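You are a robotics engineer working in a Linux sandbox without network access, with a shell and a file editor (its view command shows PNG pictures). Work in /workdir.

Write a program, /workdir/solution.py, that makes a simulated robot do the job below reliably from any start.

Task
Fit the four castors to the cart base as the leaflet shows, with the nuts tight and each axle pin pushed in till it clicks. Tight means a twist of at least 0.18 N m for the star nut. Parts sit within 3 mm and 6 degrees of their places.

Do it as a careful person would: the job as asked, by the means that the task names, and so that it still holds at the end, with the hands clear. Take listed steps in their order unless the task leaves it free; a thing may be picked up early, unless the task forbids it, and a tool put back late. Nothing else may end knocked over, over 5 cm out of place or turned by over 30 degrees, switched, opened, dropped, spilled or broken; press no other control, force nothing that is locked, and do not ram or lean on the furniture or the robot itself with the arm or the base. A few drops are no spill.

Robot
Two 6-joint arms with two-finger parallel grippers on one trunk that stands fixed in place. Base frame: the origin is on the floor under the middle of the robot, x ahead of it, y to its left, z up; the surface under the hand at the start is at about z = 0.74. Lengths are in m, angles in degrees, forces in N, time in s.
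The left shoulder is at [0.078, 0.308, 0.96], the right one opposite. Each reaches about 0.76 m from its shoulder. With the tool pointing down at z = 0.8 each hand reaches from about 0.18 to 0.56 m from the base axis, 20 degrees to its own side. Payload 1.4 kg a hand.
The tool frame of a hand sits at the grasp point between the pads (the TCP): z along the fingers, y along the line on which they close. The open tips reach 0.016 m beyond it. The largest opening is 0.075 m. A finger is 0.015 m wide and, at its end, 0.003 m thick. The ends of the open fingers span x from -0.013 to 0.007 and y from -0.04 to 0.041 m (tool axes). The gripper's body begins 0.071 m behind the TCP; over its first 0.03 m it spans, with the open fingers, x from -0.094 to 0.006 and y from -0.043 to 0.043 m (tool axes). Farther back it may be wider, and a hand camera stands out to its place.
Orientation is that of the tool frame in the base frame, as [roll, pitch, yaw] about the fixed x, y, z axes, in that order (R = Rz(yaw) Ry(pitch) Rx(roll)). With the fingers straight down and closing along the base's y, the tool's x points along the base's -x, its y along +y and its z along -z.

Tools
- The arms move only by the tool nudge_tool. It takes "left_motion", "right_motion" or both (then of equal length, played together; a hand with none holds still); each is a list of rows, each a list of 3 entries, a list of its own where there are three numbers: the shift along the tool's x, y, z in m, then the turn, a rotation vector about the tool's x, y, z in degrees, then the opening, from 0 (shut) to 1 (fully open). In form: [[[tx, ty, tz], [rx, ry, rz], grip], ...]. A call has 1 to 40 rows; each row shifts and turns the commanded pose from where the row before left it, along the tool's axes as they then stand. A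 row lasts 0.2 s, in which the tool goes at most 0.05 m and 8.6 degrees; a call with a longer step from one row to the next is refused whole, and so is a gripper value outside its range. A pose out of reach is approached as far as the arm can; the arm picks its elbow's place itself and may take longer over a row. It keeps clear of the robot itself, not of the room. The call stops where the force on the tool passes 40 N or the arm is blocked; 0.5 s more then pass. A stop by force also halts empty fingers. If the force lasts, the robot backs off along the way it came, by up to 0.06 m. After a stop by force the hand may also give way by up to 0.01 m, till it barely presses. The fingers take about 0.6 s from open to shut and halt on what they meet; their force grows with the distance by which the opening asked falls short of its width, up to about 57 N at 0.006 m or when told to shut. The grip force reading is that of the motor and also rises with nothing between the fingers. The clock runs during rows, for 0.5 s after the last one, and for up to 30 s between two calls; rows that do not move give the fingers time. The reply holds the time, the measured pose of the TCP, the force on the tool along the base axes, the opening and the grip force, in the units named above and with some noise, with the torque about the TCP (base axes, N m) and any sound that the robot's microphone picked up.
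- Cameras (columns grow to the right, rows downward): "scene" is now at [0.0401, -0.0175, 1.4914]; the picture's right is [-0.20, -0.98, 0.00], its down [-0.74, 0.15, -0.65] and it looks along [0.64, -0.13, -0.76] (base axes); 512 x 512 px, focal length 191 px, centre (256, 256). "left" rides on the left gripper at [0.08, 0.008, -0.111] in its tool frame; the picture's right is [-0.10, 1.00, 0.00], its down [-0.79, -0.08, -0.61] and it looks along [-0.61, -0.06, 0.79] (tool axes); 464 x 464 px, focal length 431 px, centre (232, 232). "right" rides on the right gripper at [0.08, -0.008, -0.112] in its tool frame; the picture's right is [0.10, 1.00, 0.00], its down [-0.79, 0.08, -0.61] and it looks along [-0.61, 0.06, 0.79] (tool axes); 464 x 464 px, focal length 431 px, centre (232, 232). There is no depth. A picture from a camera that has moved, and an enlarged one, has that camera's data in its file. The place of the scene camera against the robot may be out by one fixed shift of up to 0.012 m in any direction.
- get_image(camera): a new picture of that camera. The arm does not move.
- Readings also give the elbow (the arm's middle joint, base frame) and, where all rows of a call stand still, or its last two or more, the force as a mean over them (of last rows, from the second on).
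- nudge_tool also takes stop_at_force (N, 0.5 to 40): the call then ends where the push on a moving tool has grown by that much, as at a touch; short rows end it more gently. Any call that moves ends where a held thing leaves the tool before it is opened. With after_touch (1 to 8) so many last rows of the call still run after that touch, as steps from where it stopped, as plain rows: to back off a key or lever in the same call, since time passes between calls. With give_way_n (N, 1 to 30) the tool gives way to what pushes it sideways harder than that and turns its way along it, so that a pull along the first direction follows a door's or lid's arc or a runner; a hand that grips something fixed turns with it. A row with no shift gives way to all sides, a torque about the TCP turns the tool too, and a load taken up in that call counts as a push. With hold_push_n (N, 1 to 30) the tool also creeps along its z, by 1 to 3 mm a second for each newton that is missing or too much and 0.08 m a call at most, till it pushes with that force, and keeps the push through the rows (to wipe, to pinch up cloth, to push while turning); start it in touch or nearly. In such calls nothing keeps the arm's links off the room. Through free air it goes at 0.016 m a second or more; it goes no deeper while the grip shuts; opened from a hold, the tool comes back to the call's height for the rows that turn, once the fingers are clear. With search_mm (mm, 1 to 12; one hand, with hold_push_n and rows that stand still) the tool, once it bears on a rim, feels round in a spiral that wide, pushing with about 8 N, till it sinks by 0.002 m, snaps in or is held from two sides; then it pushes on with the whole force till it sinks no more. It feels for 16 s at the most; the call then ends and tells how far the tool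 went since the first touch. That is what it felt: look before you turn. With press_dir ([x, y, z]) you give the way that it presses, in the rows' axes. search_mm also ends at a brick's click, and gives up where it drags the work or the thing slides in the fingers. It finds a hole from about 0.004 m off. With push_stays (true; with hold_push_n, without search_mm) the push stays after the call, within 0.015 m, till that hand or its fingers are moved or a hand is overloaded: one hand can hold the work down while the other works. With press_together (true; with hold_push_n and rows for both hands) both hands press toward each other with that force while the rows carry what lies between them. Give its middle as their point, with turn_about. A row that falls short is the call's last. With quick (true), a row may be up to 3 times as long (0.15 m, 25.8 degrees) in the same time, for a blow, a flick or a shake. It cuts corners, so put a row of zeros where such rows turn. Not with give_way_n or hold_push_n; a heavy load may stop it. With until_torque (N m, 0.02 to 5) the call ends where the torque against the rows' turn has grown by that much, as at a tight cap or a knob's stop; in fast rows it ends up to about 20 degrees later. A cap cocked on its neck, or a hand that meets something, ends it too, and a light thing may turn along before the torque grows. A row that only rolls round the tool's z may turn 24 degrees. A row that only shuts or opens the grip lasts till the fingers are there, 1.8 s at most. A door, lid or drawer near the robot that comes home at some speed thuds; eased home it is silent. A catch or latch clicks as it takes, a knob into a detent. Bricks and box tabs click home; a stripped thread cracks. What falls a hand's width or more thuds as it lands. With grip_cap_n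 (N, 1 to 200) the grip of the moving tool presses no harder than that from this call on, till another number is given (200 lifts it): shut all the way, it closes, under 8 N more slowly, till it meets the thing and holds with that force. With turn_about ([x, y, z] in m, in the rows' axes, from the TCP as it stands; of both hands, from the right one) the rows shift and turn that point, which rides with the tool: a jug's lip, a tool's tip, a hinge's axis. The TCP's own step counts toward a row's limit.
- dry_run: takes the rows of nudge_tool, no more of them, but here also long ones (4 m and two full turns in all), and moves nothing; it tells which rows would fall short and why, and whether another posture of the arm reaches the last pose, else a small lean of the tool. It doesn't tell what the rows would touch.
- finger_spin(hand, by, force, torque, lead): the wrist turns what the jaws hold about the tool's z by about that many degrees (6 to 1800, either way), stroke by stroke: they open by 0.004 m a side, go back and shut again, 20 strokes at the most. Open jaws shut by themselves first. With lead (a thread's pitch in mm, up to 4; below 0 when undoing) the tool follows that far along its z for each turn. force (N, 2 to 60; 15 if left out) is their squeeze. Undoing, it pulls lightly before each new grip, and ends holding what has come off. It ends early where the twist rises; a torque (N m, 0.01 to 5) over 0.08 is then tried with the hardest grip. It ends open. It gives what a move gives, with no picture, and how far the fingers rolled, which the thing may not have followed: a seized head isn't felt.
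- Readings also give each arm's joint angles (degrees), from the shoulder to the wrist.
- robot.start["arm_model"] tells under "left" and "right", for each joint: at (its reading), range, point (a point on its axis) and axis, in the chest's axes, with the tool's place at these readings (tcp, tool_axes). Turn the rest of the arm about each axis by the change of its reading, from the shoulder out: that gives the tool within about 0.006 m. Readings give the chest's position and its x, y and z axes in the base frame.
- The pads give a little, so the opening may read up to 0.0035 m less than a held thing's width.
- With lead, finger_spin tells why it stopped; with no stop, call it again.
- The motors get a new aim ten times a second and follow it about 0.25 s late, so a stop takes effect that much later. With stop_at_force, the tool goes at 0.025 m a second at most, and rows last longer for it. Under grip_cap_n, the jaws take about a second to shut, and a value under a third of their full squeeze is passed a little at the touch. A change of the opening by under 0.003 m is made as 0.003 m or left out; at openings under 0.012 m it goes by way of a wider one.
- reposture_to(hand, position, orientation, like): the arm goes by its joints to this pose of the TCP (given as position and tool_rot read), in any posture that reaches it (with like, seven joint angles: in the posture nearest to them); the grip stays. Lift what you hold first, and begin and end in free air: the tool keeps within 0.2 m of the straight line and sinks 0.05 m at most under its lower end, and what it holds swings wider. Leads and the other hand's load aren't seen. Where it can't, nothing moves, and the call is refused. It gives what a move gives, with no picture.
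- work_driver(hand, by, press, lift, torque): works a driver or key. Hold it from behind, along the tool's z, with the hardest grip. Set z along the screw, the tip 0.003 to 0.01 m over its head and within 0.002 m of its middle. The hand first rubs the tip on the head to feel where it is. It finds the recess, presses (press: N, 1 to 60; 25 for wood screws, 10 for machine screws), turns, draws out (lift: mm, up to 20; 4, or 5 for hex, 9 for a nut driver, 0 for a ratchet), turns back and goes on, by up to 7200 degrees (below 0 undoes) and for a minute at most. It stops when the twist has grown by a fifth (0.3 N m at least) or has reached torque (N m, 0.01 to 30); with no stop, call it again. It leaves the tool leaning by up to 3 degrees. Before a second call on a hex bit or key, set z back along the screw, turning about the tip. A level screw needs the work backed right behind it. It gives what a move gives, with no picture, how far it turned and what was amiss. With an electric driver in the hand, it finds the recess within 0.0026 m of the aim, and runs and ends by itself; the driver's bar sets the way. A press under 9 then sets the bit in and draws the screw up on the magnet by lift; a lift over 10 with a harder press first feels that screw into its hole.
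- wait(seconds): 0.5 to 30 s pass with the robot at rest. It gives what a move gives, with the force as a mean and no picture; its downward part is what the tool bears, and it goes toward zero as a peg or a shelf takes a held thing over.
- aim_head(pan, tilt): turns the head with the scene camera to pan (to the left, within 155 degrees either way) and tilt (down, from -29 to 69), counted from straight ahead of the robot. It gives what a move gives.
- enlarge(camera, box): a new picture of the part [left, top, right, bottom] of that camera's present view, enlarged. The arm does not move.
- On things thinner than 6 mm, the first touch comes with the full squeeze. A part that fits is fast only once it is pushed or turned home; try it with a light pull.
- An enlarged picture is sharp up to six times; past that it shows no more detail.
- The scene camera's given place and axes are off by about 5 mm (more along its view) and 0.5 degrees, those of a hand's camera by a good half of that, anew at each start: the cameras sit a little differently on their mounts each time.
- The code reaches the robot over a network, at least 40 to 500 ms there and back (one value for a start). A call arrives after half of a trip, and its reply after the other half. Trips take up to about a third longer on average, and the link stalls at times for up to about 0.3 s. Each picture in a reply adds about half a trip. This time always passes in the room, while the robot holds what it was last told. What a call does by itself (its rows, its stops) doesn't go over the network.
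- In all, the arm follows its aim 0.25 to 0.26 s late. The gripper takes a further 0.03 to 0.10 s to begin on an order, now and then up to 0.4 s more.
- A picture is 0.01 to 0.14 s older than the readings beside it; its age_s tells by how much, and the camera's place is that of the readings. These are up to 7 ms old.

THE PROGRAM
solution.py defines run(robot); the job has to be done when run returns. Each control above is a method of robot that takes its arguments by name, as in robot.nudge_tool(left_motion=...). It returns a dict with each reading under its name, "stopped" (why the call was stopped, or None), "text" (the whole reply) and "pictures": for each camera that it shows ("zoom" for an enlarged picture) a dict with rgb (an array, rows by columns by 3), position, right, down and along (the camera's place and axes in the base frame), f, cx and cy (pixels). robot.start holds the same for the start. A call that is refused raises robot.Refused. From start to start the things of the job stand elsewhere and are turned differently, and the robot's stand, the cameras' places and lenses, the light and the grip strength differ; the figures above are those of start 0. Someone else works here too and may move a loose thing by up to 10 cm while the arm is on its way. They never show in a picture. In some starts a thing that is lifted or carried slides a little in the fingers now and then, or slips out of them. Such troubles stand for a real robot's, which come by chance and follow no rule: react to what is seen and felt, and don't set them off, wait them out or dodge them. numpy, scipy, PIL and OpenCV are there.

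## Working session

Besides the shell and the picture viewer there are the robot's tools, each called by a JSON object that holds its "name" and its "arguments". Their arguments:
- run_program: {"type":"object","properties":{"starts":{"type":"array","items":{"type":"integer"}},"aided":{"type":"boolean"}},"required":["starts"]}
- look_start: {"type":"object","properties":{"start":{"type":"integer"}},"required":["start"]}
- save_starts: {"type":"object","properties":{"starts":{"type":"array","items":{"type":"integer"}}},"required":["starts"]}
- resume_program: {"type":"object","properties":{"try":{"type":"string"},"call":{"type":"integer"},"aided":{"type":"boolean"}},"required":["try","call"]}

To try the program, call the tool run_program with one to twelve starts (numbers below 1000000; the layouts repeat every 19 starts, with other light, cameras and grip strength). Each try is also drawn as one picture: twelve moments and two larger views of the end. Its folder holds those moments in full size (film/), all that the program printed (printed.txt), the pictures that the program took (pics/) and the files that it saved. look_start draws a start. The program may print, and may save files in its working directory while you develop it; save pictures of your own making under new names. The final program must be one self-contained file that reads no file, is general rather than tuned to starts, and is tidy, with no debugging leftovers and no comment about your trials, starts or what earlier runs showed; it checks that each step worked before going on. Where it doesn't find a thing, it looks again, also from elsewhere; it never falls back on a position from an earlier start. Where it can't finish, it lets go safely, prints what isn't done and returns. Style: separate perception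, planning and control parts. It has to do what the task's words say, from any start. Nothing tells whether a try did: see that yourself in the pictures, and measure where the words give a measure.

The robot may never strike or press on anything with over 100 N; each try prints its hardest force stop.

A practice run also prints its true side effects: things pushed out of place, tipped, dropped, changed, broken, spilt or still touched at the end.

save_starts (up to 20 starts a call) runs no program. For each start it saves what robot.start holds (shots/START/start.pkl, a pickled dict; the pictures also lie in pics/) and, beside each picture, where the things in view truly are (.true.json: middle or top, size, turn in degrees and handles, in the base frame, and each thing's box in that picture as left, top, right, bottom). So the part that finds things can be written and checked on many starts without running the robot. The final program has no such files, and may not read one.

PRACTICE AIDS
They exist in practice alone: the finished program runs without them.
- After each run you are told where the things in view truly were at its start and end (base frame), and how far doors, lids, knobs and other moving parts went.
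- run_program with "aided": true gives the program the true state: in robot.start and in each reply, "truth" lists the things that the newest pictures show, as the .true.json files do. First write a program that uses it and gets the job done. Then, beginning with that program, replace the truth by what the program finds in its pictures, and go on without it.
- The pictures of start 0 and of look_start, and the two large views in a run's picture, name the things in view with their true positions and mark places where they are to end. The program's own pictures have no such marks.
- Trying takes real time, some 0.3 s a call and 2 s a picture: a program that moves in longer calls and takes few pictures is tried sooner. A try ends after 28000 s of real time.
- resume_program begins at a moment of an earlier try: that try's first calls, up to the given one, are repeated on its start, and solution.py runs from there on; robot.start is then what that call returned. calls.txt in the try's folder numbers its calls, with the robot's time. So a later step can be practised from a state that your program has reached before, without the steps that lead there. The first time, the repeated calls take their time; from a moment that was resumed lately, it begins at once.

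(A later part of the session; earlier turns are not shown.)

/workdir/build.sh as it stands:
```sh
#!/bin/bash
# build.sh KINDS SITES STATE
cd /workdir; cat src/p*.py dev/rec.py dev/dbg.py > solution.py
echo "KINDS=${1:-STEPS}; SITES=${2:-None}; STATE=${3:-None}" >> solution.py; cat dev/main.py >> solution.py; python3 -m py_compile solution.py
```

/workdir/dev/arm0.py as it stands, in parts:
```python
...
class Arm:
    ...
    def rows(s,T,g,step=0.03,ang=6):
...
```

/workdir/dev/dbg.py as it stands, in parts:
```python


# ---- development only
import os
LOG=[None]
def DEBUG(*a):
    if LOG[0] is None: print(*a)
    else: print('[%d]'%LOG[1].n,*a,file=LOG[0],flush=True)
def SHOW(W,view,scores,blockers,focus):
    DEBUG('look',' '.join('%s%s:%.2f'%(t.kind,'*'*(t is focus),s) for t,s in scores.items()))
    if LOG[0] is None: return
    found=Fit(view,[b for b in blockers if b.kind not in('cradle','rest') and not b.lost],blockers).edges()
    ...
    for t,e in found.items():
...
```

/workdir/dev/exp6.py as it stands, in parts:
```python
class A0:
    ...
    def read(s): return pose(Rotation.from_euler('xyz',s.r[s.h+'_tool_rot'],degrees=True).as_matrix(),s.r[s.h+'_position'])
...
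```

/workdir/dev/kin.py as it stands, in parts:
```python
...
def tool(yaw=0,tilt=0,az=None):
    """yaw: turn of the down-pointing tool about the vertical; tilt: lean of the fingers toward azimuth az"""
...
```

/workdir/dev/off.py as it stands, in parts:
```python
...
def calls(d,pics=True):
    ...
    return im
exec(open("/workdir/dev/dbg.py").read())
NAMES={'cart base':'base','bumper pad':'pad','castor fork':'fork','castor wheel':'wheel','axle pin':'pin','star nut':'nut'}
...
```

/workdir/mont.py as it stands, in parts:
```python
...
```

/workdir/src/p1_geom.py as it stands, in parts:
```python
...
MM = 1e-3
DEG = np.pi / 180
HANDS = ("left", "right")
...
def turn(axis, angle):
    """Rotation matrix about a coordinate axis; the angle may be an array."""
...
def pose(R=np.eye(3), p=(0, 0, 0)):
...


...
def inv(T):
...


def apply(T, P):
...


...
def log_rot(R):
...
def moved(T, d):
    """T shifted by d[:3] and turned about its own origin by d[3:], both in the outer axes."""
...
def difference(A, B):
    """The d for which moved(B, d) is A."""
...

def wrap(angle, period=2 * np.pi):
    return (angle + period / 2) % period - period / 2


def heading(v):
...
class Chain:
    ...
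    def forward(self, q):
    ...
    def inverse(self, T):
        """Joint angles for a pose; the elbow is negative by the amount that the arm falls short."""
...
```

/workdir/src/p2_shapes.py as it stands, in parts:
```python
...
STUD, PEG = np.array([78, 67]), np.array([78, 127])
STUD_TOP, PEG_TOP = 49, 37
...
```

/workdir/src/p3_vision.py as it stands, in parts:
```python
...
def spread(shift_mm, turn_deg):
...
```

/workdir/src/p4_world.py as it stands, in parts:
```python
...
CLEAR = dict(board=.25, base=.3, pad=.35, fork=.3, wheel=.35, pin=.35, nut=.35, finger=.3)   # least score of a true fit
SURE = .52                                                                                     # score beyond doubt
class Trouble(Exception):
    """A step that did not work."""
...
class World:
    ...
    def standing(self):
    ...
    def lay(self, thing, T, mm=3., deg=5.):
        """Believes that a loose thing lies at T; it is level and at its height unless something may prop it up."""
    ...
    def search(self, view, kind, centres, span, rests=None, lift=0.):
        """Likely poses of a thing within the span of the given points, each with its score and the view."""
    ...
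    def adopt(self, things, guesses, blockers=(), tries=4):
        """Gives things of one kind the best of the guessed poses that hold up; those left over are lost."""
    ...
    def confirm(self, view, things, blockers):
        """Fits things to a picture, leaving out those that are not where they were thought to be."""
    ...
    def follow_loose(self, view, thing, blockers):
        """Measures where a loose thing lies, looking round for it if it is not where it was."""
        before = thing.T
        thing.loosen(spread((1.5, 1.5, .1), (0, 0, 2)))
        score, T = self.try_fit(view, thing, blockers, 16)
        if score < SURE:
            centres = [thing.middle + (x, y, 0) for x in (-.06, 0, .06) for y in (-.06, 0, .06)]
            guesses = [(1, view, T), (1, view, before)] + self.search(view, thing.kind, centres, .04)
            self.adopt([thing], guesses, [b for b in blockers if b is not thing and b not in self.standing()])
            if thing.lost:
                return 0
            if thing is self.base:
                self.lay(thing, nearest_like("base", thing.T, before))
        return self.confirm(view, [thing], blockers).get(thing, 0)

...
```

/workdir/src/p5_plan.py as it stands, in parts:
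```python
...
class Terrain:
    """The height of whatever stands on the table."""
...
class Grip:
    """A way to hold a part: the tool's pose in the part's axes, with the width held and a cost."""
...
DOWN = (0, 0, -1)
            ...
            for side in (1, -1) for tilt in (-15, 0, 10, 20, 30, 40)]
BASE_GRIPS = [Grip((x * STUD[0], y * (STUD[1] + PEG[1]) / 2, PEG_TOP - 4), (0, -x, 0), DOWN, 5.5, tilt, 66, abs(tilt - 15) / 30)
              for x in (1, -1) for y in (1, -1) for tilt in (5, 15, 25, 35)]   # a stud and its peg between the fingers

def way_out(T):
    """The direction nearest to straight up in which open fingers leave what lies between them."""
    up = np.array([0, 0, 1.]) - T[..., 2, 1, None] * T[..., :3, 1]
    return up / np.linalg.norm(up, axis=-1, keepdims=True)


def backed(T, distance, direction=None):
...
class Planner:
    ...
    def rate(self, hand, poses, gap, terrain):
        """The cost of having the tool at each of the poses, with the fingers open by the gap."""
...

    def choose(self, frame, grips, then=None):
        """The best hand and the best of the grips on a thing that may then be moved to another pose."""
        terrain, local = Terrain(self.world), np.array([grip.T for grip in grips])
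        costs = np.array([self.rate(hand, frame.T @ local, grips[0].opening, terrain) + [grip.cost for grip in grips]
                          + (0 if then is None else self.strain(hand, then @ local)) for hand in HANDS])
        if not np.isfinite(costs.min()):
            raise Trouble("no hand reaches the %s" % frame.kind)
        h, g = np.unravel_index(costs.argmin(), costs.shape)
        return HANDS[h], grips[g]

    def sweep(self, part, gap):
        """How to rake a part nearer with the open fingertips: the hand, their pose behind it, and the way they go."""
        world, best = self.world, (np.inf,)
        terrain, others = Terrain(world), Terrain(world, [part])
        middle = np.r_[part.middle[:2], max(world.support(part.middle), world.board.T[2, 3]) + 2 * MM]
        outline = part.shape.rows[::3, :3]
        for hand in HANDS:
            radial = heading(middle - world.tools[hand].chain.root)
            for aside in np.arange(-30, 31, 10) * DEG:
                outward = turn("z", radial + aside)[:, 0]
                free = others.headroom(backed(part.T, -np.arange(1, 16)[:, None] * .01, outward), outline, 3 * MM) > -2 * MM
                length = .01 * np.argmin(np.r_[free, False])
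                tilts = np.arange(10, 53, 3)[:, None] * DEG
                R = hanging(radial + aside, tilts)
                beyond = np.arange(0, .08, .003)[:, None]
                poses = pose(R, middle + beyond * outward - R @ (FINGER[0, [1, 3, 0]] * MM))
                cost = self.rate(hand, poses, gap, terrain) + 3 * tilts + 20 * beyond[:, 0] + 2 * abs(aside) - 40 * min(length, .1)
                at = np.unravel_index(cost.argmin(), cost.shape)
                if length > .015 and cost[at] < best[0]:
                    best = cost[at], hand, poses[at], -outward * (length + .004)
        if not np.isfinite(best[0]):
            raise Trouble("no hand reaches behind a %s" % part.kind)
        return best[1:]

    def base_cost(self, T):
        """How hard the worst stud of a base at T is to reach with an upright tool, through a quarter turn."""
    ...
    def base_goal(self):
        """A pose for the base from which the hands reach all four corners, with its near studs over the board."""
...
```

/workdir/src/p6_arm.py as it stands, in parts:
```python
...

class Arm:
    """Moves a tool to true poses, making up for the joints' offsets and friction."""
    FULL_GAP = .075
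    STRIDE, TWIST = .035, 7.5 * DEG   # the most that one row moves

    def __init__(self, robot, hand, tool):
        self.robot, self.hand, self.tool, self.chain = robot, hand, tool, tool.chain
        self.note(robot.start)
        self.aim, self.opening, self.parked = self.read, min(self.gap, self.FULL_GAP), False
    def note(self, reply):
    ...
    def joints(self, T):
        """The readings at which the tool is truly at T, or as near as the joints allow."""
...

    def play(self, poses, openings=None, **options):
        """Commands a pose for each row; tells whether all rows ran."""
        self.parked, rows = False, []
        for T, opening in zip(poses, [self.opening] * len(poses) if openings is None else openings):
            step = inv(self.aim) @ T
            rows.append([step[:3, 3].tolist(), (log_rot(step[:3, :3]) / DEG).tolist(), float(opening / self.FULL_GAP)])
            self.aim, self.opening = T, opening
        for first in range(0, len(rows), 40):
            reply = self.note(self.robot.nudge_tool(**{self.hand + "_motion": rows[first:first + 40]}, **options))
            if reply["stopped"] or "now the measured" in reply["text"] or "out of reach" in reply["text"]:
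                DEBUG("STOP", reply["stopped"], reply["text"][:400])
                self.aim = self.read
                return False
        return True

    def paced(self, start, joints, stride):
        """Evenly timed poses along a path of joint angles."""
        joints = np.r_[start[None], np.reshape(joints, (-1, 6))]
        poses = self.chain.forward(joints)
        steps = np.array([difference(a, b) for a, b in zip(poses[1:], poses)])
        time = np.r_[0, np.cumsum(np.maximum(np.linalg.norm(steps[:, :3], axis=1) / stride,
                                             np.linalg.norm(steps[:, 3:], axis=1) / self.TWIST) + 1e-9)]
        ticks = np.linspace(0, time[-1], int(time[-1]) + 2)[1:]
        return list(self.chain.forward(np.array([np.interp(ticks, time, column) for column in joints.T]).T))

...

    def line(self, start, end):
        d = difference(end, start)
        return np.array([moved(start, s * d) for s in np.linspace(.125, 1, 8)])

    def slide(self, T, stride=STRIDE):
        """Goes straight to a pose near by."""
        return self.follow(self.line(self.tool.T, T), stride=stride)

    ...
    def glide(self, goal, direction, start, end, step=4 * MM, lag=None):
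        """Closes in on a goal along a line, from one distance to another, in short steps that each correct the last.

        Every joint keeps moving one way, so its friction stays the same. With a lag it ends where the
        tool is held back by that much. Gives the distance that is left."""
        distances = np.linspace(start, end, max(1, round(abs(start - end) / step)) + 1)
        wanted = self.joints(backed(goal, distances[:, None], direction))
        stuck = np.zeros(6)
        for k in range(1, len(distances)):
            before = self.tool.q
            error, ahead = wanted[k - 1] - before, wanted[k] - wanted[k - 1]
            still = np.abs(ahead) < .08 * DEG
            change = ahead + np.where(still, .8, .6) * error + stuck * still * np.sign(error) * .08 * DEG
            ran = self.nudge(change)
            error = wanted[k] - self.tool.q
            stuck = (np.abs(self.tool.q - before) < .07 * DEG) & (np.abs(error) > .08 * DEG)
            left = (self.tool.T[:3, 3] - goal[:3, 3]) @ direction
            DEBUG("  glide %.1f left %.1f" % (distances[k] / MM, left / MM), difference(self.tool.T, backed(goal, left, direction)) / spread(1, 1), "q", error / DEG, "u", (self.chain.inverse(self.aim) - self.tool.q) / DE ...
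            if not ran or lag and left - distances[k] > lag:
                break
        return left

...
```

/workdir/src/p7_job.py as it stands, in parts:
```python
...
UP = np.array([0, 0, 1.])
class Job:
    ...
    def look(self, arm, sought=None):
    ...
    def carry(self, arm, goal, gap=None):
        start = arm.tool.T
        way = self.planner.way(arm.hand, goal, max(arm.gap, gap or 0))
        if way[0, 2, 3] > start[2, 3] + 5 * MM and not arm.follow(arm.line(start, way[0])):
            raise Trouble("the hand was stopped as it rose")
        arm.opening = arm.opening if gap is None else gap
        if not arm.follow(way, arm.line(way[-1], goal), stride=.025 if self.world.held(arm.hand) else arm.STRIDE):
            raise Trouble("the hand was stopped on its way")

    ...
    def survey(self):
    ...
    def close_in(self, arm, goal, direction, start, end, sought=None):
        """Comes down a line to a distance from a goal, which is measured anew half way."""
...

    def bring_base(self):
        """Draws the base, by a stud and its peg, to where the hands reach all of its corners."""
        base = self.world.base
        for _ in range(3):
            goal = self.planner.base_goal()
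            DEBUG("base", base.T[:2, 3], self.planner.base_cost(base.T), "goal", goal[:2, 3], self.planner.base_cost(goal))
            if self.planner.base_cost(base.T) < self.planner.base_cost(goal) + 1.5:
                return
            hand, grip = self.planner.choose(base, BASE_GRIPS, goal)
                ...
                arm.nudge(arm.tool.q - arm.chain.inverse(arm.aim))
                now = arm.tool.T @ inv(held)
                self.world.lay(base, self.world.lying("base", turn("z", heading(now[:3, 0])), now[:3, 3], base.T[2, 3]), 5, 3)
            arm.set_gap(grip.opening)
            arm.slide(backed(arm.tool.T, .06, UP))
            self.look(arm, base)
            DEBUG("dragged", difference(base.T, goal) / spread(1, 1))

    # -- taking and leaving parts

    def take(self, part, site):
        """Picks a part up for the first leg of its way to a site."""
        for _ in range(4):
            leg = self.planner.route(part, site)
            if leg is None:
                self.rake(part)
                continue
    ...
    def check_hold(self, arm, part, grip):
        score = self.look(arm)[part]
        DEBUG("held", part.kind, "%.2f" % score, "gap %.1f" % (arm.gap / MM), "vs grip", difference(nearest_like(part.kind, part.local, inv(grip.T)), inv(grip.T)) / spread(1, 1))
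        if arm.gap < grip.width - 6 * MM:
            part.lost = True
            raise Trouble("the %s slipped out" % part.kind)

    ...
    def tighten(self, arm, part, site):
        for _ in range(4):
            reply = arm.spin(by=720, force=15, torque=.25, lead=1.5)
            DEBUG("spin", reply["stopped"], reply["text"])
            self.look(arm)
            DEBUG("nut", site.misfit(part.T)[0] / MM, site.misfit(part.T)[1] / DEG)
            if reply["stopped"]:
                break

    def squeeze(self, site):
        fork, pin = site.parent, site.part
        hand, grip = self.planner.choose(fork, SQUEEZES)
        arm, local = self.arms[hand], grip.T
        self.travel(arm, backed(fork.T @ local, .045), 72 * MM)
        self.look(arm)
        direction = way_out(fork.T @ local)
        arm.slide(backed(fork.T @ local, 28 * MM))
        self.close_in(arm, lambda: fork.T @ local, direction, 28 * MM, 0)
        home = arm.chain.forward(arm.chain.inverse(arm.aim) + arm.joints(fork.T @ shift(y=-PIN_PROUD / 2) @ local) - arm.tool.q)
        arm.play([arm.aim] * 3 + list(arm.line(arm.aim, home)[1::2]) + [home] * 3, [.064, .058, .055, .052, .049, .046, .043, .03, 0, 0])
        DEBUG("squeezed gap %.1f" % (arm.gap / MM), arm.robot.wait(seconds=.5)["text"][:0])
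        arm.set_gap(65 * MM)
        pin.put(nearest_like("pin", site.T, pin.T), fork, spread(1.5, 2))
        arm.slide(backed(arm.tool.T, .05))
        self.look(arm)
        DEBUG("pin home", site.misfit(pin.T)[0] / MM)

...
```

{"name": "run_program", "arguments": {"starts": [7,14]}}

```text
start 7: the program ran to its end; ended at 315 s after 247 calls; force stops 0; side effects: cb pad0 on the floor; cb fork0 on the floor; cb wheel0 on the floor; cb pin0 on the floor; cb nut1 on the floor; picture: runs/011_start7/film.png
truly, at the start (base frame, m): cart base middle [0.55, 0.024, 0.773], turned -91.0 degrees; bumper pad middle [0.401, 0.404, 0.753], turned -91.0 degrees; castor fork middle [0.4, 0.266, 0.771], turned -91.0 degrees; castor wheel middle [0.394, -0.195, 0.776], turned -91.0 degrees; bumper pad middle [0.483, 0.403, 0.753], turned -91.0 degrees; castor fork middle [0.482, 0.265, 0.771], turned -91.0 degrees; castor wheel middle [0.476, -0.196, 0.776], turned -91.0 degrees; bumper pad middle [0.565, 0.402, 0.753], turned -91.0 degrees; castor fork middle [0.564, 0.264, 0.771], turned -91.0 degrees; castor wheel middle [0.558, -0.197, 0.776], turned -91.0 degrees; bumper pad middle [0.647, 0.401, 0.753], turned -91.0 degrees; castor fork middle [0.646, 0.263, 0.771], turned -91.0 degrees; castor wheel middle [0.64, -0.198, 0.776], turned -91.0 degrees; star nut middle [0.388, -0.459, 0.748], turned 170.0 degrees; axle pin middle [0.398, -0.279, 0.763], turned -91.0 degrees; star nut middle [0.338, -0.434, 0.748], turned -98.0 degrees
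truly, at the end (base frame, m): cart base middle [0.449, 0.044, 0.773], turned -80.0 degrees; bumper pad middle [0.283, 0.19, 0.004], turned 115.0 degrees; castor fork middle [0.389, 0.195, 0.022], turned -91.0 degrees; castor wheel middle [-0.903, 1.008, 0.027], turned 158.0 degrees; bumper pad middle [0.483, 0.403, 0.753], turned -91.0 degrees; castor fork middle [0.481, 0.265, 0.771], turned -91.0 degrees; castor wheel middle [0.476, -0.196, 0.776], turned -91.0 degrees; bumper pad middle [0.565, 0.402, 0.753], turned -91.0 degrees; castor fork middle [0.563, 0.264, 0.771], turned -91.0 degrees; castor wheel middle [0.558, -0.197, 0.776], turned -91.0 degrees; bumper pad middle [0.647, 0.401, 0.753], turned -91.0 degrees; castor fork middle [0.645, 0.263, 0.771], turned -91.0 degrees; castor wheel middle [0.64, -0.198, 0.776], turned -91.0 degrees; star nut middle [0.388, -0.459, 0.748], turned 170.0 degrees; axle pin middle [0.206, 0.959, 0.007], turned 16.0 degrees; star nut middle [0.522, 0.014, 0.011], turned -113.0 degrees
done 247 calls 319 s

start 14: the program ran to its end; ended at 60 s after 40 calls; force stops 0; side effects: none; picture: runs/011_start14/film.png
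truly, at the start (base frame, m): cart base middle [0.545, -0.03, 0.773], turned -90.0 degrees; bumper pad middle [0.392, 0.348, 0.753], turned -90.0 degrees; castor fork middle [0.392, 0.21, 0.771], turned -90.0 degrees; castor wheel middle [0.392, -0.251, 0.776], turned -90.0 degrees; bumper pad middle [0.474, 0.348, 0.753], turned -90.0 degrees; castor fork middle [0.474, 0.21, 0.771], turned -90.0 degrees; castor wheel middle [0.474, -0.251, 0.776], turned -90.0 degrees; bumper pad middle [0.556, 0.348, 0.753], turned -90.0 degrees; castor fork middle [0.556, 0.21, 0.771], turned -90.0 degrees; castor wheel middle [0.556, -0.251, 0.776], turned -90.0 degrees; bumper pad middle [0.655, 0.318, 0.753], turned 21.0 degrees; castor fork middle [0.638, 0.21, 0.771], turned -90.0 degrees; castor wheel middle [0.638, -0.251, 0.776], turned -90.0 degrees; star nut middle [0.411, -0.504, 0.748], turned -16.0 degrees; axle pin middle [0.397, -0.335, 0.763], turned -90.0 degrees; star nut middle [0.537, -0.483, 0.751], turned -66.0 degrees
truly, at the end (base frame, m): cart base middle [0.489, -0.028, 0.773], turned -99.0 degrees; bumper pad middle [0.392, 0.348, 0.753], turned -90.0 degrees; castor fork middle [0.392, 0.21, 0.771], turned -90.0 degrees; castor wheel middle [0.392, -0.25, 0.776], turned -90.0 degrees; bumper pad middle [0.474, 0.348, 0.753], turned -90.0 degrees; castor fork middle [0.474, 0.21, 0.771], turned -90.0 degrees; castor wheel middle [0.474, -0.25, 0.776], turned -90.0 degrees; bumper pad middle [0.556, 0.348, 0.753], turned -90.0 degrees; castor fork middle [0.556, 0.21, 0.771], turned -90.0 degrees; castor wheel middle [0.556, -0.25, 0.776], turned -90.0 degrees; bumper pad middle [0.655, 0.318, 0.753], turned 21.0 degrees; castor fork middle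 [0.638, 0.21, 0.771], turned -90.0 degrees; castor wheel middle [0.638, -0.251, 0.776], turned -90.0 degrees; axle pin middle [0.397, -0.335, 0.763], turned -90.0 degrees; axle pin middle [0.479, -0.335, 0.763], turned -90.0 degrees; axle pin middle [0.561, -0.335, 0.763], turned -90.0 degrees
40 449, in bring_base
    if not self.hover(arm, base, grip.T, grip.opening, .07):
           ~~~~~~~~~~^^^^^^^^^^^^^^^^^^^^^^^^^^^^^^^^^^^^^^
  File "solution.py", line 1414, in hover
    raise Trouble("a %s is no longer where it was" % thing.kind)
<run_path>.Trouble: a base is no longer where it was
```

```bash
cd /workdir && wc -l src/*.py | tail -1; grep -v "glide" runs/011_start7/log.txt | head -48 | cut -c1-190; cd runs/011_start7/fits; ls | head -12 | tr '\n' ' '; python3 ../../../mont.py 4 330 $(ls | head -8)
```

```text
 1633 total
[5] adopt board 1 0 [0.71 0.71 0.71 0.71 0.46 0.45 0.45 0.43]
[10] adopt base 1 0 [0.71 0.71 0.7  0.7  0.33 0.32 0.32 0.31]
[10] adopt pad 4 0 [0.72 0.72 0.72 0.72 0.7  0.7  0.7  0.68]
[10] adopt fork 4 0 [0.67 0.65 0.65 0.64 0.62 0.62 0.62 0.6 ]
[10] adopt wheel 4 0 [0.75 0.75 0.74 0.74 0.73 0.73 0.73 0.72]
[10] adopt pin 4 0 [0.79 0.76 0.76 0.75 0.74 0.74 0.59 0.58]
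[10] adopt nut 4 0 [0.76 0.75 0.72 0.71 0.71 0.71 0.71 0.7 ]
[10] base [0.54 0.03] 50.0 goal [0.41 0.03] 0.32640089536751077
[12] look fork:0.68 fork:0.72 fork:0.77 base*:0.66
[12] hover change [ 2.95  0.51 -0.11 -0.03  0.03  0.13]
[14] look fork:0.64 fork:0.68 base*:0.64
[19] look fork:0.65 fork:0.62 base*:0.65
[25] base gap 65.3
[26]   drag [14.36 -1.63  0.1  -0.26 -2.83 -0.1 ] u [-0.05  0.07  1.18  1.94  0.84 -0.19]
[27]   drag [27.43 -2.35  0.05 -0.4  -5.37  0.12] u [-0.58 -1.05  2.41  6.98  2.59 -1.13]
[28]   drag [12.94  0.17 -0.32 -0.55 -3.54  2.57] u [-0.93 -0.81  1.51 10.8   4.23  0.74]
[29]   drag [ 3.47  0.8   0.31 -0.23 -0.18  2.05] u [-1.32 -1.11  2.09 10.58  4.5   2.39]
[30]   drag [-1.66  1.11  0.07 -0.23  0.56 -0.42] u [-1.57 -1.    1.97 10.28  3.88  1.85]
[31]   drag [-5.35 -1.28 -0.25  0.86  0.75 -3.42] u [-0.76 -1.03  1.99  9.55  3.66 -0.81]
[32]   drag [-2.18  0.22 -0.38  0.69  0.07 -2.47] u [-0.32 -0.97  1.79  9.57  3.74 -2.93]
[33]   drag [-0.72  1.62 -0.06  0.35  0.35 -0.46] u [-0.44 -1.05  1.92  9.11  3.72 -3.51]
[34]   drag [-3.87  1.3  -0.45  0.46  0.43 -0.13] u [-0.18 -0.85  1.55  8.67  3.9  -3.42]
[38] adopt base 1 0 [0.54 0.24 0.2  0.15 0.14 0.09 0.08 0.06]
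[38] look board:0.75 fork:0.74 fork:0.73 fork:0.65 base*:0.55
[38] dragged [-77.79  58.53  26.32  -0.32   0.35 -79.17]
[38] base [0.34 0.09] 0.001333506652809872 goal [0.34 0.09] 0.001333506652809872
[38] ===== pad (-1, -1) [0.23 0.15]
[38] route pad (-1, -1) start 0.0 end 0.0 total 0.0 left 2 10 0
[40] look board:0.49 pad:0.81 pad*:0.75
[40] hover change [2.97 1.92 0.12 0.14 0.01 0.02]
[46] look board:0.32 pad:0.76 pad*:0.70
[51] gripped pad gap 49.1
[53] look pad*:0.79 board:0.43 pad:0.71
[53] held pad 0.79 gap 49.1 vs grip [ 0.34  0.02  0.43 -0.62 -0.01 -0.29]
[56] look pad*:0.73 board:0.45 base:0.25 fork:0.70 fork:0.84 fork:0.76 fork:0.79
[56] held pad 0.73 gap 49.1 vs grip [ 0.34  0.02  0.43 -0.68  0.   -0.28]
[61] look pad*:0.69 board:0.46 base:0.04 fork:0.62 fork:0.83 fork:0.77
[65] look pad*:0.73 base:0.05 fork:0.65 fork:0.76
[65] gate pad [-2.08  0.42 24.48] 0.3575008256908943
[75] look pad*:0.66 base:0.27 fork:0.66
[75] entered pad left -2.4 [-1.26  1.27 -2.14] 0.09003805014564568
[78] look board:0.44 base:0.08 pad:0.24 fork:0.70 fork:0.74 fork:0.79
[78] placed pad 0.24 [0. 0. 0.] 7.085791010695281e-16
[78] ===== fork (-1, -1) [0.23 0.15]
[78] route fork (-1, -1) start 0.0 end 0.0 total 0.0 left 2 0 0
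[80] look board:0.69 base:0.02 fork:0.71 fork*:0.67
[80] hover change [ 0.04  0.36 -0.   -0.04  0.02 -0.15]
[86] look board:0.78 fork:0.66 fork*:0.67
0012.jpg 0014.jpg 0019.jpg 0038.jpg 0040.jpg 0046.jpg 0053.jpg 0056.jpg 0061.jpg 0065.jpg 0075.jpg 0078.jpg 
```

View /workdir/pics/m.png

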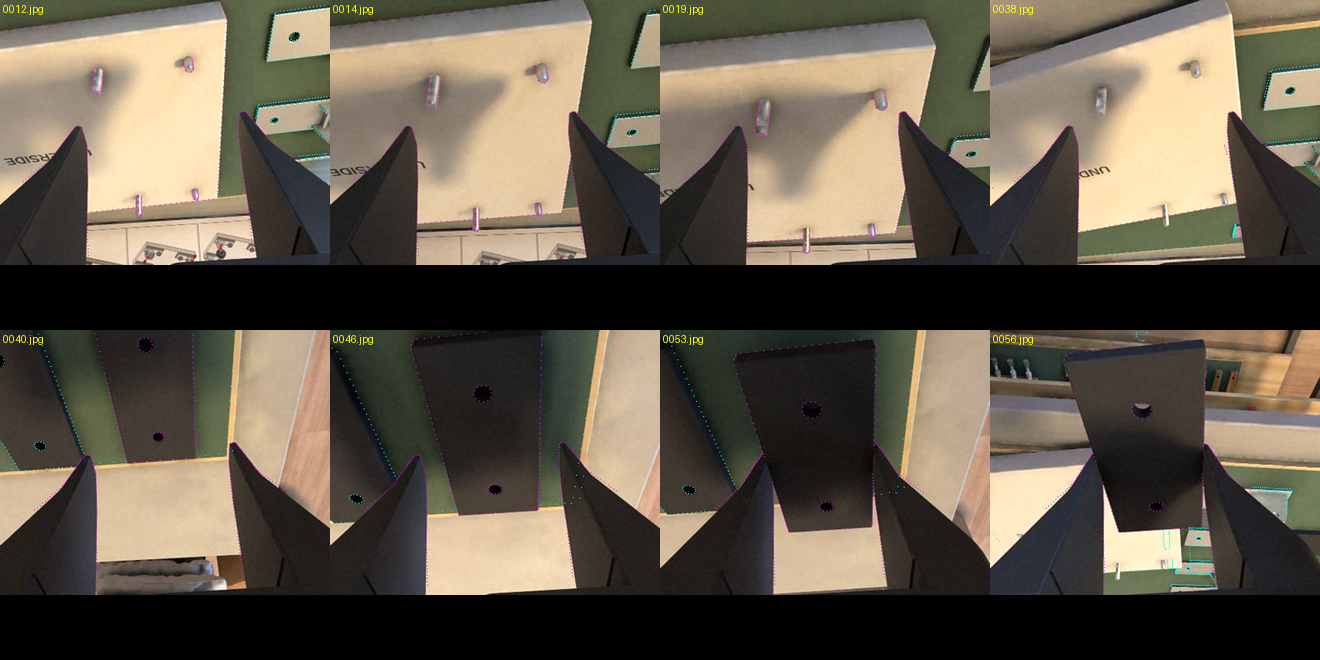

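```bash
cd /workdir && cat > /tmp/a.py <<'E'
exec(open('/workdir/dev/off.py').read())
for d,h in (('011_start7','left'),('011_start14','right')):
    C=calls(d,False)
    for k in range(24,38):
        r=C[k][2]
        if h+'_position' in r: print(k,r[h+'_position'],r[h+'_tool_rot'],r[h+'_ft_force'],r[h+'_wrist_torque'],r[h+'_finger_gap'],r[h+'_grip_force'],r['stopped'])
E
python3 /tmp/a.py; grep -v glide runs/011_start14/log.txt | sed -n '8,30p' | cut -c1-150; grep glide runs/011_start7/log.txt | sed -n '1,9p;17,35p' | cut -c1-170
```

```text
24 [0.4702, 0.1175, 0.7956] [-177.9, 16.2, -179.5] [0.1, -0.2, 1.0] [-0.01, 0.04, 0.01] 0.075 0.1 None
25 [0.47, 0.118, 0.7952] [-178.1, 16.2, -179.5] [0.7, -1.3, 1.9] [0.25, 0.12, 0.09] 0.0653 54.6 None
26 [0.4683, 0.1166, 0.7955] [-177.8, 19.0, -179.5] [4.6, -1.8, 2.0] [0.39, 0.12, 0.03] 0.0653 55.4 None
27 [0.4653, 0.1161, 0.7956] [-177.6, 21.5, -179.2] [8.0, -2.1, 0.1] [0.49, 0.05, -0.03] 0.0653 54.5 None
28 [0.4347, 0.1185, 0.7951] [-177.3, 19.5, -176.7] [10.4, -3.2, -0.5] [0.6, -0.1, 0.2] 0.0655 54.9 None
29 [0.4091, 0.1191, 0.7954] [-177.7, 16.1, -177.4] [8.7, -1.6, -0.5] [0.07, -0.06, 0.41] 0.0655 54.4 None
30 [0.3878, 0.1194, 0.7951] [-177.7, 15.4, -179.9] [7.7, 0.6, -1.2] [-0.28, -0.14, 0.35] 0.0652 54.3 None
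31 [0.3678, 0.1169, 0.7946] [-178.8, 15.2, 176.8] [8.3, -2.4, 0.8] [0.47, -0.08, -0.15] 0.0641 48.3 None
32 [0.3548, 0.1185, 0.7945] [-178.6, 15.8, 177.8] [7.9, -3.6, -0.6] [0.62, -0.05, -0.31] 0.0639 47.1 None
33 [0.3401, 0.12, 0.7948] [-178.2, 15.4, 179.9] [8.7, -3.4, -0.4] [0.48, -0.12, -0.56] 0.064 47.8 None
34 [0.3369, 0.1196, 0.7944] [-178.3, 15.3, -179.8] [6.7, -1.2, -0.1] [0.43, -0.04, -0.49] 0.0639 47.7 None
35 [0.34, 0.1195, 0.7946] [-178.3, 16.0, -179.7] [0.8, -0.2, 0.4] [0.23, 0.02, -0.04] 0.0639 47.1 None
36 [0.3392, 0.1204, 0.7944] [-178.4, 15.7, -179.7] [-1.3, 0.9, -0.5] [-0.01, -0.04, 0.0] 0.0739 0.1 None
37 [0.3399, 0.1219, 0.8479] [-179.0, 15.0, -179.7] [1.0, -0.6, -1.2] [-0.02, -0.07, 0.05] 0.0739 0.1 None
24 [0.464, -0.1217, 0.7946] [176.0, 16.1, 176.4] [1.9, 0.7, 1.2] [-0.07, 0.05, 0.01] 0.075 0.0 None
25 [0.4639, -0.1216, 0.7944] [176.2, 16.1, 176.4] [0.5, 0.4, 2.5] [0.02, 0.07, -0.05] 0.0654 50.0 None
26 [0.4626, -0.1205, 0.7948] [176.1, 18.5, 176.0] [3.5, 0.2, 2.2] [-0.05, 0.14, -0.01] 0.0654 50.0 None
27 [0.4597, -0.1198, 0.7949] [176.0, 20.9, 175.6] [9.3, -1.2, -0.8] [-0.18, 0.2, 0.04] 0.0654 50.0 None
28 [0.435, -0.1139, 0.7947] [176.2, 19.1, 173.6] [7.8, -1.6, -0.7] [-0.22, -0.13, -0.31] 0.0654 49.8 None
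29 [0.4022, -0.1082, 0.7948] [176.6, 15.8, 178.8] [9.3, 0.3, -2.3] [-0.39, -0.07, 0.28] 0.0648 47.5 None
30 [0.3891, -0.1061, 0.7948] [176.9, 15.5, 178.2] [8.3, -0.4, -0.4] [-0.42, -0.03, 0.39] 0.0644 44.7 None
31 [0.3221, -0.1105, 0.7901] [177.6, 4.4, 176.8] [-0.8, -0.7, -0.7] [-0.02, -0.05, 0.02] 0.0 38.5 stopped in row 2 (right hand): the held thing left the tool; the commanded pose is now the measured one
32 [0.3574, -0.1019, 0.7902] [176.6, 14.4, 176.5] [1.2, 0.8, 0.1] [-0.01, 0.02, 0.02] 0.0 38.4 None
33 [0.3477, -0.0967, 0.7958] [175.9, 15.4, 176.6] [1.4, -0.2, 0.2] [-0.05, 0.03, 0.01] 0.0 38.8 None
34 [0.3465, -0.0974, 0.7947] [176.0, 15.3, 176.6] [0.3, 0.0, -1.1] [-0.02, 0.0, 0.02] 0.0 38.3 None
35 [0.3459, -0.098, 0.7943] [176.1, 15.1, 176.7] [0.7, 0.6, 0.0] [0.02, 0.0, 0.02] 0.0 38.6 None
36 [0.3463, -0.098, 0.7952] [176.2, 15.1, 176.6] [0.0, -0.8, 0.5] [-0.01, 0.01, -0.01] 0.0736 0.1 None
37 [0.3459, -0.0991, 0.8511] [176.5, 14.7, 176.7] [-0.3, 0.0, -0.8] [0.05, -0.06, 0.0] 0.0736 0.0 None
[10] base [ 0.55 -0.03] 50.0 goal [ 0.43 -0.01] 0.4043110209444363
[12] look wheel:0.75 wheel:0.78 wheel:0.66 base*:0.64
[12] hover change [-8.88 -3.85 -0.13  0.03 -0.   -0.08]
[14] look wheel:0.70 base*:0.65
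[19] look base*:0.65
[25] base gap 65.39999999999999
[26]   drag [13.37 -1.88  0.27 -0.08 -2.48 -0.37] u [ 0.49  0.12  0.85  1.97 -1.01  0.44]
[27]   drag [25.16 -4.15  0.25 -0.17 -4.96 -0.73] u [ 1.53 -0.55  1.43  6.63 -3.05  1.37]
[28]   drag [15.26 -1.33  0.28 -0.33 -3.41 -2.82] u [ 1.85 -0.91  1.77  9.27 -5.45 -0.58]
[29]   drag [-2.39  1.32  0.63 -0.4  -0.    2.19] u [ 1.36 -0.65  1.49  9.32 -5.39  1.16]
[30]   drag [-0.75  0.4   0.74 -0.69  0.17  1.49] u [ 1.01 -0.78  1.94  8.68 -5.64  2.4 ]
[31] STOP stopped in row 2 (right hand): the held thing left the tool; the commanded pose is now the measured one time: 46.2
left_position: [0.1686, 0.3905, 0.9398]
left_tool_rot: [179.8, -0.1, -140.7]
left_ft_force: [0.9, 0.9, 0.2]
left_wrist_torque: [0.01, -0.03, 0.02]
left_finger_gap: 0.075
left_grip_force: 0.0
left_joint angles: [-39.5, -18.7, 0.0, 129.3, 69.5, 90.2, -0.2]
left_elbow: [0.01, 0.2589, 1.2101]
right_position: [0.3221, -0.1105, 0.7901]
right_tool_rot: [177.6, 4.4, 176.8]
right_ft_force: [-0.8
[15]   glide 31.0 left 34.2 [-0.09  0.67  0.    0.1  -0.3  -0.08] q [ 0.01  0.55 -0.18 -0.13  0.18 -0.12] u [-0.02  0.86  0.07 -0.47  0.35 -0.39]
[16]   glide 27.0 left 28.0 [ 0.13 -0.95  0.   -0.29 -0.01  0.12] q [ 0.    0.09  0.09 -0.07 -0.22  0.19] u [-0.01  0.73  0.24 -0.5   0.18 -0.17]
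[17]   glide 23.0 left 23.8 [ 0.55 -1.46  0.   -0.39 -0.11 -0.  ] q [ 0.02  0.06  0.07  0.11 -0.3   0.09] u [ 0.01  0.75  0.27 -0.36 -0.08 -0.12]
[18]   glide 19.0 left 18.8 [ 0.07 -0.85  0.   -0.19 -0.21  0.05] q [ 0.06  0.13 -0.28  0.41 -0.06  0.13] u [ 0.07  0.85 -0.03  0.01 -0.08 -0.01]
[20]   glide 15.2 left 13.9 [-0.83  0.07  0.    0.04  0.2   0.06] q [ 0.02 -0.13 -0.08  0.01 -0.02  0.09] u [ 0.12  0.72 -0.07 -0.12 -0.13  0.02]
[21]   glide 11.4 left 11.5 [-0.92  0.27  0.    0.14  0.4   0.09] q [ 0.   -0.15  0.32 -0.61 -0.01  0.1 ] u [ 0.11  0.63  0.29 -0.73 -0.13  0.18]
[22]   glide 7.6 left 6.4 [ 0.09 -0.25  0.    0.04  0.19  0.16] q [ 0.01 -0.32  0.29 -0.18  0.    0.18] u [ 0.12  0.36  0.45 -0.67 -0.13  0.42]
[23]   glide 3.8 left 4.4 [ 0.79 -0.46  0.   -0.15 -0.1   0.11] q [-0.02 -0.    0.13  0.01 -0.07  0.11] u [ 0.1   0.49  0.46 -0.58 -0.2   0.49]
[24]   glide 0.0 left 1.7 [ 0.71 -0.65  0.   -0.06 -0.19 -0.16] q [ 0.05  0.16  0.13 -0.07 -0.   -0.12] u [ 0.15  0.65  0.54 -0.66 -0.18  0.35]
[50]   glide 0.0 left 1.0 [ 2.74  1.63  0.01  0.13 -0.55 -0.05] q [-0.13  0.02  0.24  0.33 -0.08 -0.18] u [-0.33  0.3   0.53 -0.54 -0.21 -0.06]
[58]   glide 47.1 left 47.8 [ 1.33 -0.42  0.    0.05 -0.23 -0.1 ] q [ 0.02 -0.06  0.26 -0.03  0.17 -0.1 ] u [-0.23  0.25  0.48 -0.39  0.33 -0.14]
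[59]   glide 42.7 left 42.5 [ 0.01 -1.61  0.    0.13 -0.12 -0.28] q [ 0.44 -0.25  0.19  0.06  0.2   0.14] u [ 0.21  0.02  0.57 -0.32  0.57 -0.06]
[60]   glide 38.3 left 38.7 [-0.93 -0.55  0.   -0.22  0.12 -0.02] q [ 0.07  0.17 -0.06 -0.08 -0.24  0.08] u [ 0.19  0.29  0.43 -0.42  0.37 -0.01]
[62]   glide 33.8 left 33.9 [-0.01 -0.94  0.   -0.16  0.26  0.07] q [-0.03 -0.22  0.21 -0.1  -0.28  0.07] u [ 0.19  0.11  0.57 -0.44  0.2   0.06]
[63]   glide 29.4 left 30.3 [-0.29 -0.55  0.   -0.14  0.16  0.07] q [-0.    0.05  0.17 -0.27 -0.2   0.09] u [ 0.2   0.25  0.65 -0.67  0.06  0.13]
[64]   glide 25.0 left 24.3 [-1.57  1.03  0.   -0.22  0.04  0.15] q [-0.1   0.41 -0.6   0.28 -0.19  0.07] u [ 0.09  0.64 -0.02 -0.27 -0.09  0.26]
[66]   glide 22.1 left 20.5 [-0.27 -0.06  0.   -0.02  0.08  0.15] q [ 0.   -0.23 -0.2   0.37 -0.04  0.16] u [ 0.12  0.35 -0.08  0.   -0.05  0.41]
[67]   glide 19.1 left 18.6 [-0.34 -0.56  0.    0.08  0.1  -0.14] q [ 0.16 -0.22  0.08  0.01  0.    0.03] u [ 0.29  0.22  0.08 -0.13 -0.04  0.48]
[68]   glide 16.2 left 16.5 [ 0.94 -0.79  0.   -0.02  0.08 -0.05] q [-0.04 -0.27  0.35 -0.13 -0.08 -0.08] u [ 0.21  0.04  0.41 -0.26 -0.12  0.39]
[69]   glide 13.2 left 13.5 [ 0.46  0.    0.   -0.   -0.01 -0.05] q [-0.06 -0.03  0.1  -0.05 -0.01 -0.12] u [ 0.16  0.12  0.36 -0.26 -0.11  0.29]
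[70]   glide 10.3 left 9.9 [-0.03  0.19  0.    0.06  0.2  -0.04] q [-0.09 -0.21  0.1  -0.07 -0.09 -0.11] u [ 0.08 -0.08  0.42 -0.31 -0.2   0.12]
[71]   glide 7.3 left 7.8 [ 0.59 -0.62  0.   -0.1  -0.03 -0.07] q [-0.01 -0.04  0.16 -0.03 -0.06 -0.07] u [ 0.01 -0.03  0.54 -0.31 -0.25 -0.01]
[72]   glide 4.4 left 4.7 [ 0.41 -0.63  0.   -0.02  0.08 -0.05] q [ 0.01 -0.15  0.24 -0.13 -0.07 -0.03] u [ 0.02 -0.17  0.72 -0.44 -0.3  -0.03]
[73]   glide 1.4 left 1.2 [ 0.14  0.06  0.    0.21 -0.08 -0.13] q [ 0.13 -0.12  0.07 -0.02  0.21 -0.02] u [ 0.15 -0.22  0.69 -0.4  -0.08 -0.05]
[74]   glide -1.5 left -2.4 [-0.96  1.25  0.    0.1   0.    0.06] q [-0.04  0.11 -0.38  0.21  0.08  0.01] u [ 0.08 -0.06  0.28 -0.19 -0.04 -0.03]
[82]   glide 24.5 left 25.7 [ 0.71 -1.24 -0.   -0.02 -0.2   0.14] q [ 0.19  0.14  0.15 -0.08  0.01  0.32] u [ 0.41  0.34  0.36 -0.3  -0.11  0.58]
[83]   glide 21.0 left 20.8 [ 0.74  0.42 -0.   -0.04  0.02 -0.17] q [-0.11 -0.13  0.14 -0.03 -0.04 -0.27] u [ 0.26  0.16  0.45 -0.3  -0.16  0.32]
[84]   glide 17.5 left 18.4 [ 1.36  0.41 -0.   -0.04 -0.18 -0.26] q [-0.11  0.09  0.14 -0.05 -0.   -0.37] u [ 0.17  0.3   0.53 -0.33 -0.15  0.01]
```

```bash
cd /workdir && python3 - <<'E'
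import re
def sub(f,a,b):
    s=open(f).read(); assert a in s,(f,a[:50]); open(f,'w').write(s.replace(a,b))
def cut(f,a,b,new):
    s=open(f).read(); i=s.index(a); j=s.index(b,i); open(f,'w').write(s[:i]+new+s[j:])
A='/workdir/src/p6_arm.py';J='/workdir/src/p7_job.py';P='/workdir/src/p5_plan.py';W='/workdir/src/p4_world.py'
cut(A,'    def play(','    def paced(','''    def rows(self, poses, openings=None):
        self.parked, rows = False, []
        for T, opening in zip(poses, [self.opening] * len(poses) if openings is None else openings):
            step = inv(self.aim) @ T
            rows.append([step[:3, 3].tolist(), (log_rot(step[:3, :3]) / DEG).tolist(), float(opening / self.FULL_GAP)])
            self.aim, self.opening = T, opening
        return rows

    def play(self, poses, openings=None, **options):
        """Commands a pose for each row; tells whether all rows ran."""
        return drive({self: self.rows(poses, openings)}, **options)

''')
sub(A,'''class Arm:''','''def drive(motions, **options):
    """Plays the rows of one arm, or of both together; tells whether all of them ran."""
    robot, count = next((arm.robot, len(rows)) for arm, rows in motions.items())
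    for first in range(0, count, 40):
        reply = robot.nudge_tool(**{arm.hand + "_motion": rows[first:first + 40] for arm, rows in motions.items()}, **options)
        stopped = reply["stopped"] or "now the measured" in reply["text"] or "out of reach" in reply["text"]
        for arm in motions:
            arm.note(reply)
            arm.aim = arm.read if stopped else arm.aim
        HEARD(reply)
        if stopped:
            return False
    return True


class Arm:''')
sub(A,'''np.where(still, .8, .6) * error''','''np.where(still, .7, max(.35, .8 / k)) * error''')
cut(P,'BASE_GRIPS =','\n\n\ndef way_out','''PEG_GRIPS = {(x, y): [Grip((x * PEG[0], y * PEG[1], PEG_TOP - 5), (y, 0, 0), DOWN, 4.5, tilt, 5.8, abs(tilt - 20) / 30)
                      for tilt in (10, 20, 30)] for x in (1, -1) for y in (1, -1)}''')
cut(P,'    def choose(','    def sweep(','''    def choose(self, frame, grips, hands=HANDS):
        """The best of the hands, and the best of the grips on a thing."""
        terrain, local = Terrain(self.world), np.array([grip.T for grip in grips])
        costs = np.array([self.rate(hand, frame.T @ local, grips[0].opening, terrain) + [grip.cost for grip in grips] for hand in hands])
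        if not np.isfinite(costs.min()):
            raise Trouble("no hand reaches the %s" % frame.kind)
        h, g = np.unravel_index(costs.argmin(), costs.shape)
        return hands[h], grips[g]

    def base_handles(self):
        """A grip for each hand on the near peg at its side of the base."""
        base = self.world.base
        places = {corner: apply(base.T, np.r_[PEG * corner, 0] * MM) for corner in PEG_GRIPS}
        return dict(self.choose(base, PEG_GRIPS[min(places, key=lambda c: places[c][0] - side * places[c][1])], [hand])
                    for hand, side in zip(HANDS, (1, -1)))

''')
cut(J,'    def bring_base(','    # -- taking and leaving','''    def pull_base(self, goal):
        """Takes the base by its two near pegs and slides it to a pose."""
        base, grips = self.world.base, self.planner.base_handles()
        arms = {self.arms[hand]: grip for hand, grip in grips.items()}
        for arm, grip in arms.items():
            before = base.T
            self.carry(arm, backed(before @ grip.T, .07), .035)
            self.look(arm, base)
            if base.lost or np.linalg.norm(base.T[:3, 3] - before[:3, 3]) > .02:
                return
        for arm, grip in arms.items():
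            arm.slide(backed(base.T @ grip.T, 30 * MM, UP))
            self.close_in(arm, lambda: base.T @ grip.T, UP, 30 * MM, 0, base)
        drive({arm: arm.rows([arm.aim] * 5, [0] * 5) for arm in arms})
        DEBUG("base gaps", [arm.gap / MM for arm in arms])
        if all(arm.gap > 2 * MM for arm in arms):
            held = {arm: inv(base.T) @ arm.tool.T for arm in arms}
            for T in list(line(base.T, goal)) + [goal] * 2:
                aims = {arm: arm.chain.inverse(arm.aim) + .7 * (arm.joints(T @ held[arm]) - arm.tool.q) for arm in arms}
                if not drive({arm: arm.rows(line(arm.aim, arm.chain.forward(aims[arm]))[1::2]) for arm in arms}):
                    break
                DEBUG("  drag", [difference(arm.tool.T, T @ held[arm]) / spread(1, 1) for arm in arms], [arm.gap / MM for arm in arms])
            drive({arm: arm.rows(line(arm.aim, arm.read)[1::2]) for arm in arms})
            seen = [arm.tool.T @ inv(held[arm]) @ grip.T for arm, grip in arms.items()]
            was = [base.T @ grip.T for grip in arms.values()]
            R = turn("z", heading(seen[0][:3, 3] - seen[1][:3, 3]) - heading(was[0][:3, 3] - was[1][:3, 3]))
            move = (np.mean(seen, 0)[:3, 3] - R @ np.mean(was, 0)[:3, 3]) * (1, 1, 0)
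            self.world.lay(base, pose(R, move) @ base.T, 4, 2)
        drive({arm: arm.rows([arm.aim] * 3, [.035] * 3) for arm in arms})
        for arm in arms:
            arm.slide(backed(arm.tool.T, .06, UP))
        for arm in arms:
            if not base.lost:
                self.look(arm, base)
        DEBUG("dragged", difference(base.T, goal) / spread(1, 1))

    def bring_base(self):
        """Sees to it that the base lies where the hands reach all of its corners."""
        base = self.world.base
        for _ in range(4):
            if base.lost:
                self.survey()
            goal = self.planner.base_goal()
            DEBUG("base", base.T[:2, 3], self.planner.base_cost(base.T), "goal", goal[:2, 3], self.planner.base_cost(goal))
            if self.planner.base_cost(base.T) < self.planner.base_cost(goal) + 1.5:
                return
            self.pull_base(goal)

''')
cut(A,'    def line(','    def slide(','')
for f in (A,J): 
    s=open(f).read(); open(f,'w').write(s.replace('self.line(','line(').replace('arm.line(','line('))
sub('/workdir/src/p1_geom.py','def wrap(','''def line(start, end):
    """Eight even steps from one pose to another."""
    return np.array([moved(start, s * difference(end, start)) for s in np.linspace(.125, 1, 8)])


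def wrap(''')
cut(W,'        if score < SURE:\n            centres','        return self.confirm(view, [thing], blockers).get','''        if score < SURE and thing is self.base:
            thing.lost = score < CLEAR["base"] + .1
        elif score < SURE:
            centres = [thing.middle + (x, y, 0) for x in (-.06, 0, .06) for y in (-.06, 0, .06)]
            guesses = [(1, view, T), (1, view, before)] + self.search(view, thing.kind, centres, .04)
            self.adopt([thing], guesses, [b for b in blockers if b is not thing and b not in self.standing()])
        if thing.lost:
            return 0
''')
sub(J,'''            self.look(arm)
            DEBUG("gate"''','''            if self.look(arm).get(self.world.base, 1) < .35:
                raise Trouble("the base has moved")
            DEBUG("gate"''')
open('/workdir/dev/dbg.py','a').write('''
def HEARD(r):
    t=[l for l in r['text'].split('\\n') if not l.startswith(('time:','left_','right_','chest','head pan','left joints','right joints'))]
    if t or r['stopped']: DEBUG('HEARD',r['stopped'],t)
''')
sub(J,'''DEBUG("spin", reply["stopped"], reply["text"])''','''HEARD(reply)''')
sub(J,''', arm.robot.wait(seconds=.5)["text"][:0])''',''')''')
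E
./build.sh STEPS "[(0,1)]"
```

```text
(no output)
```

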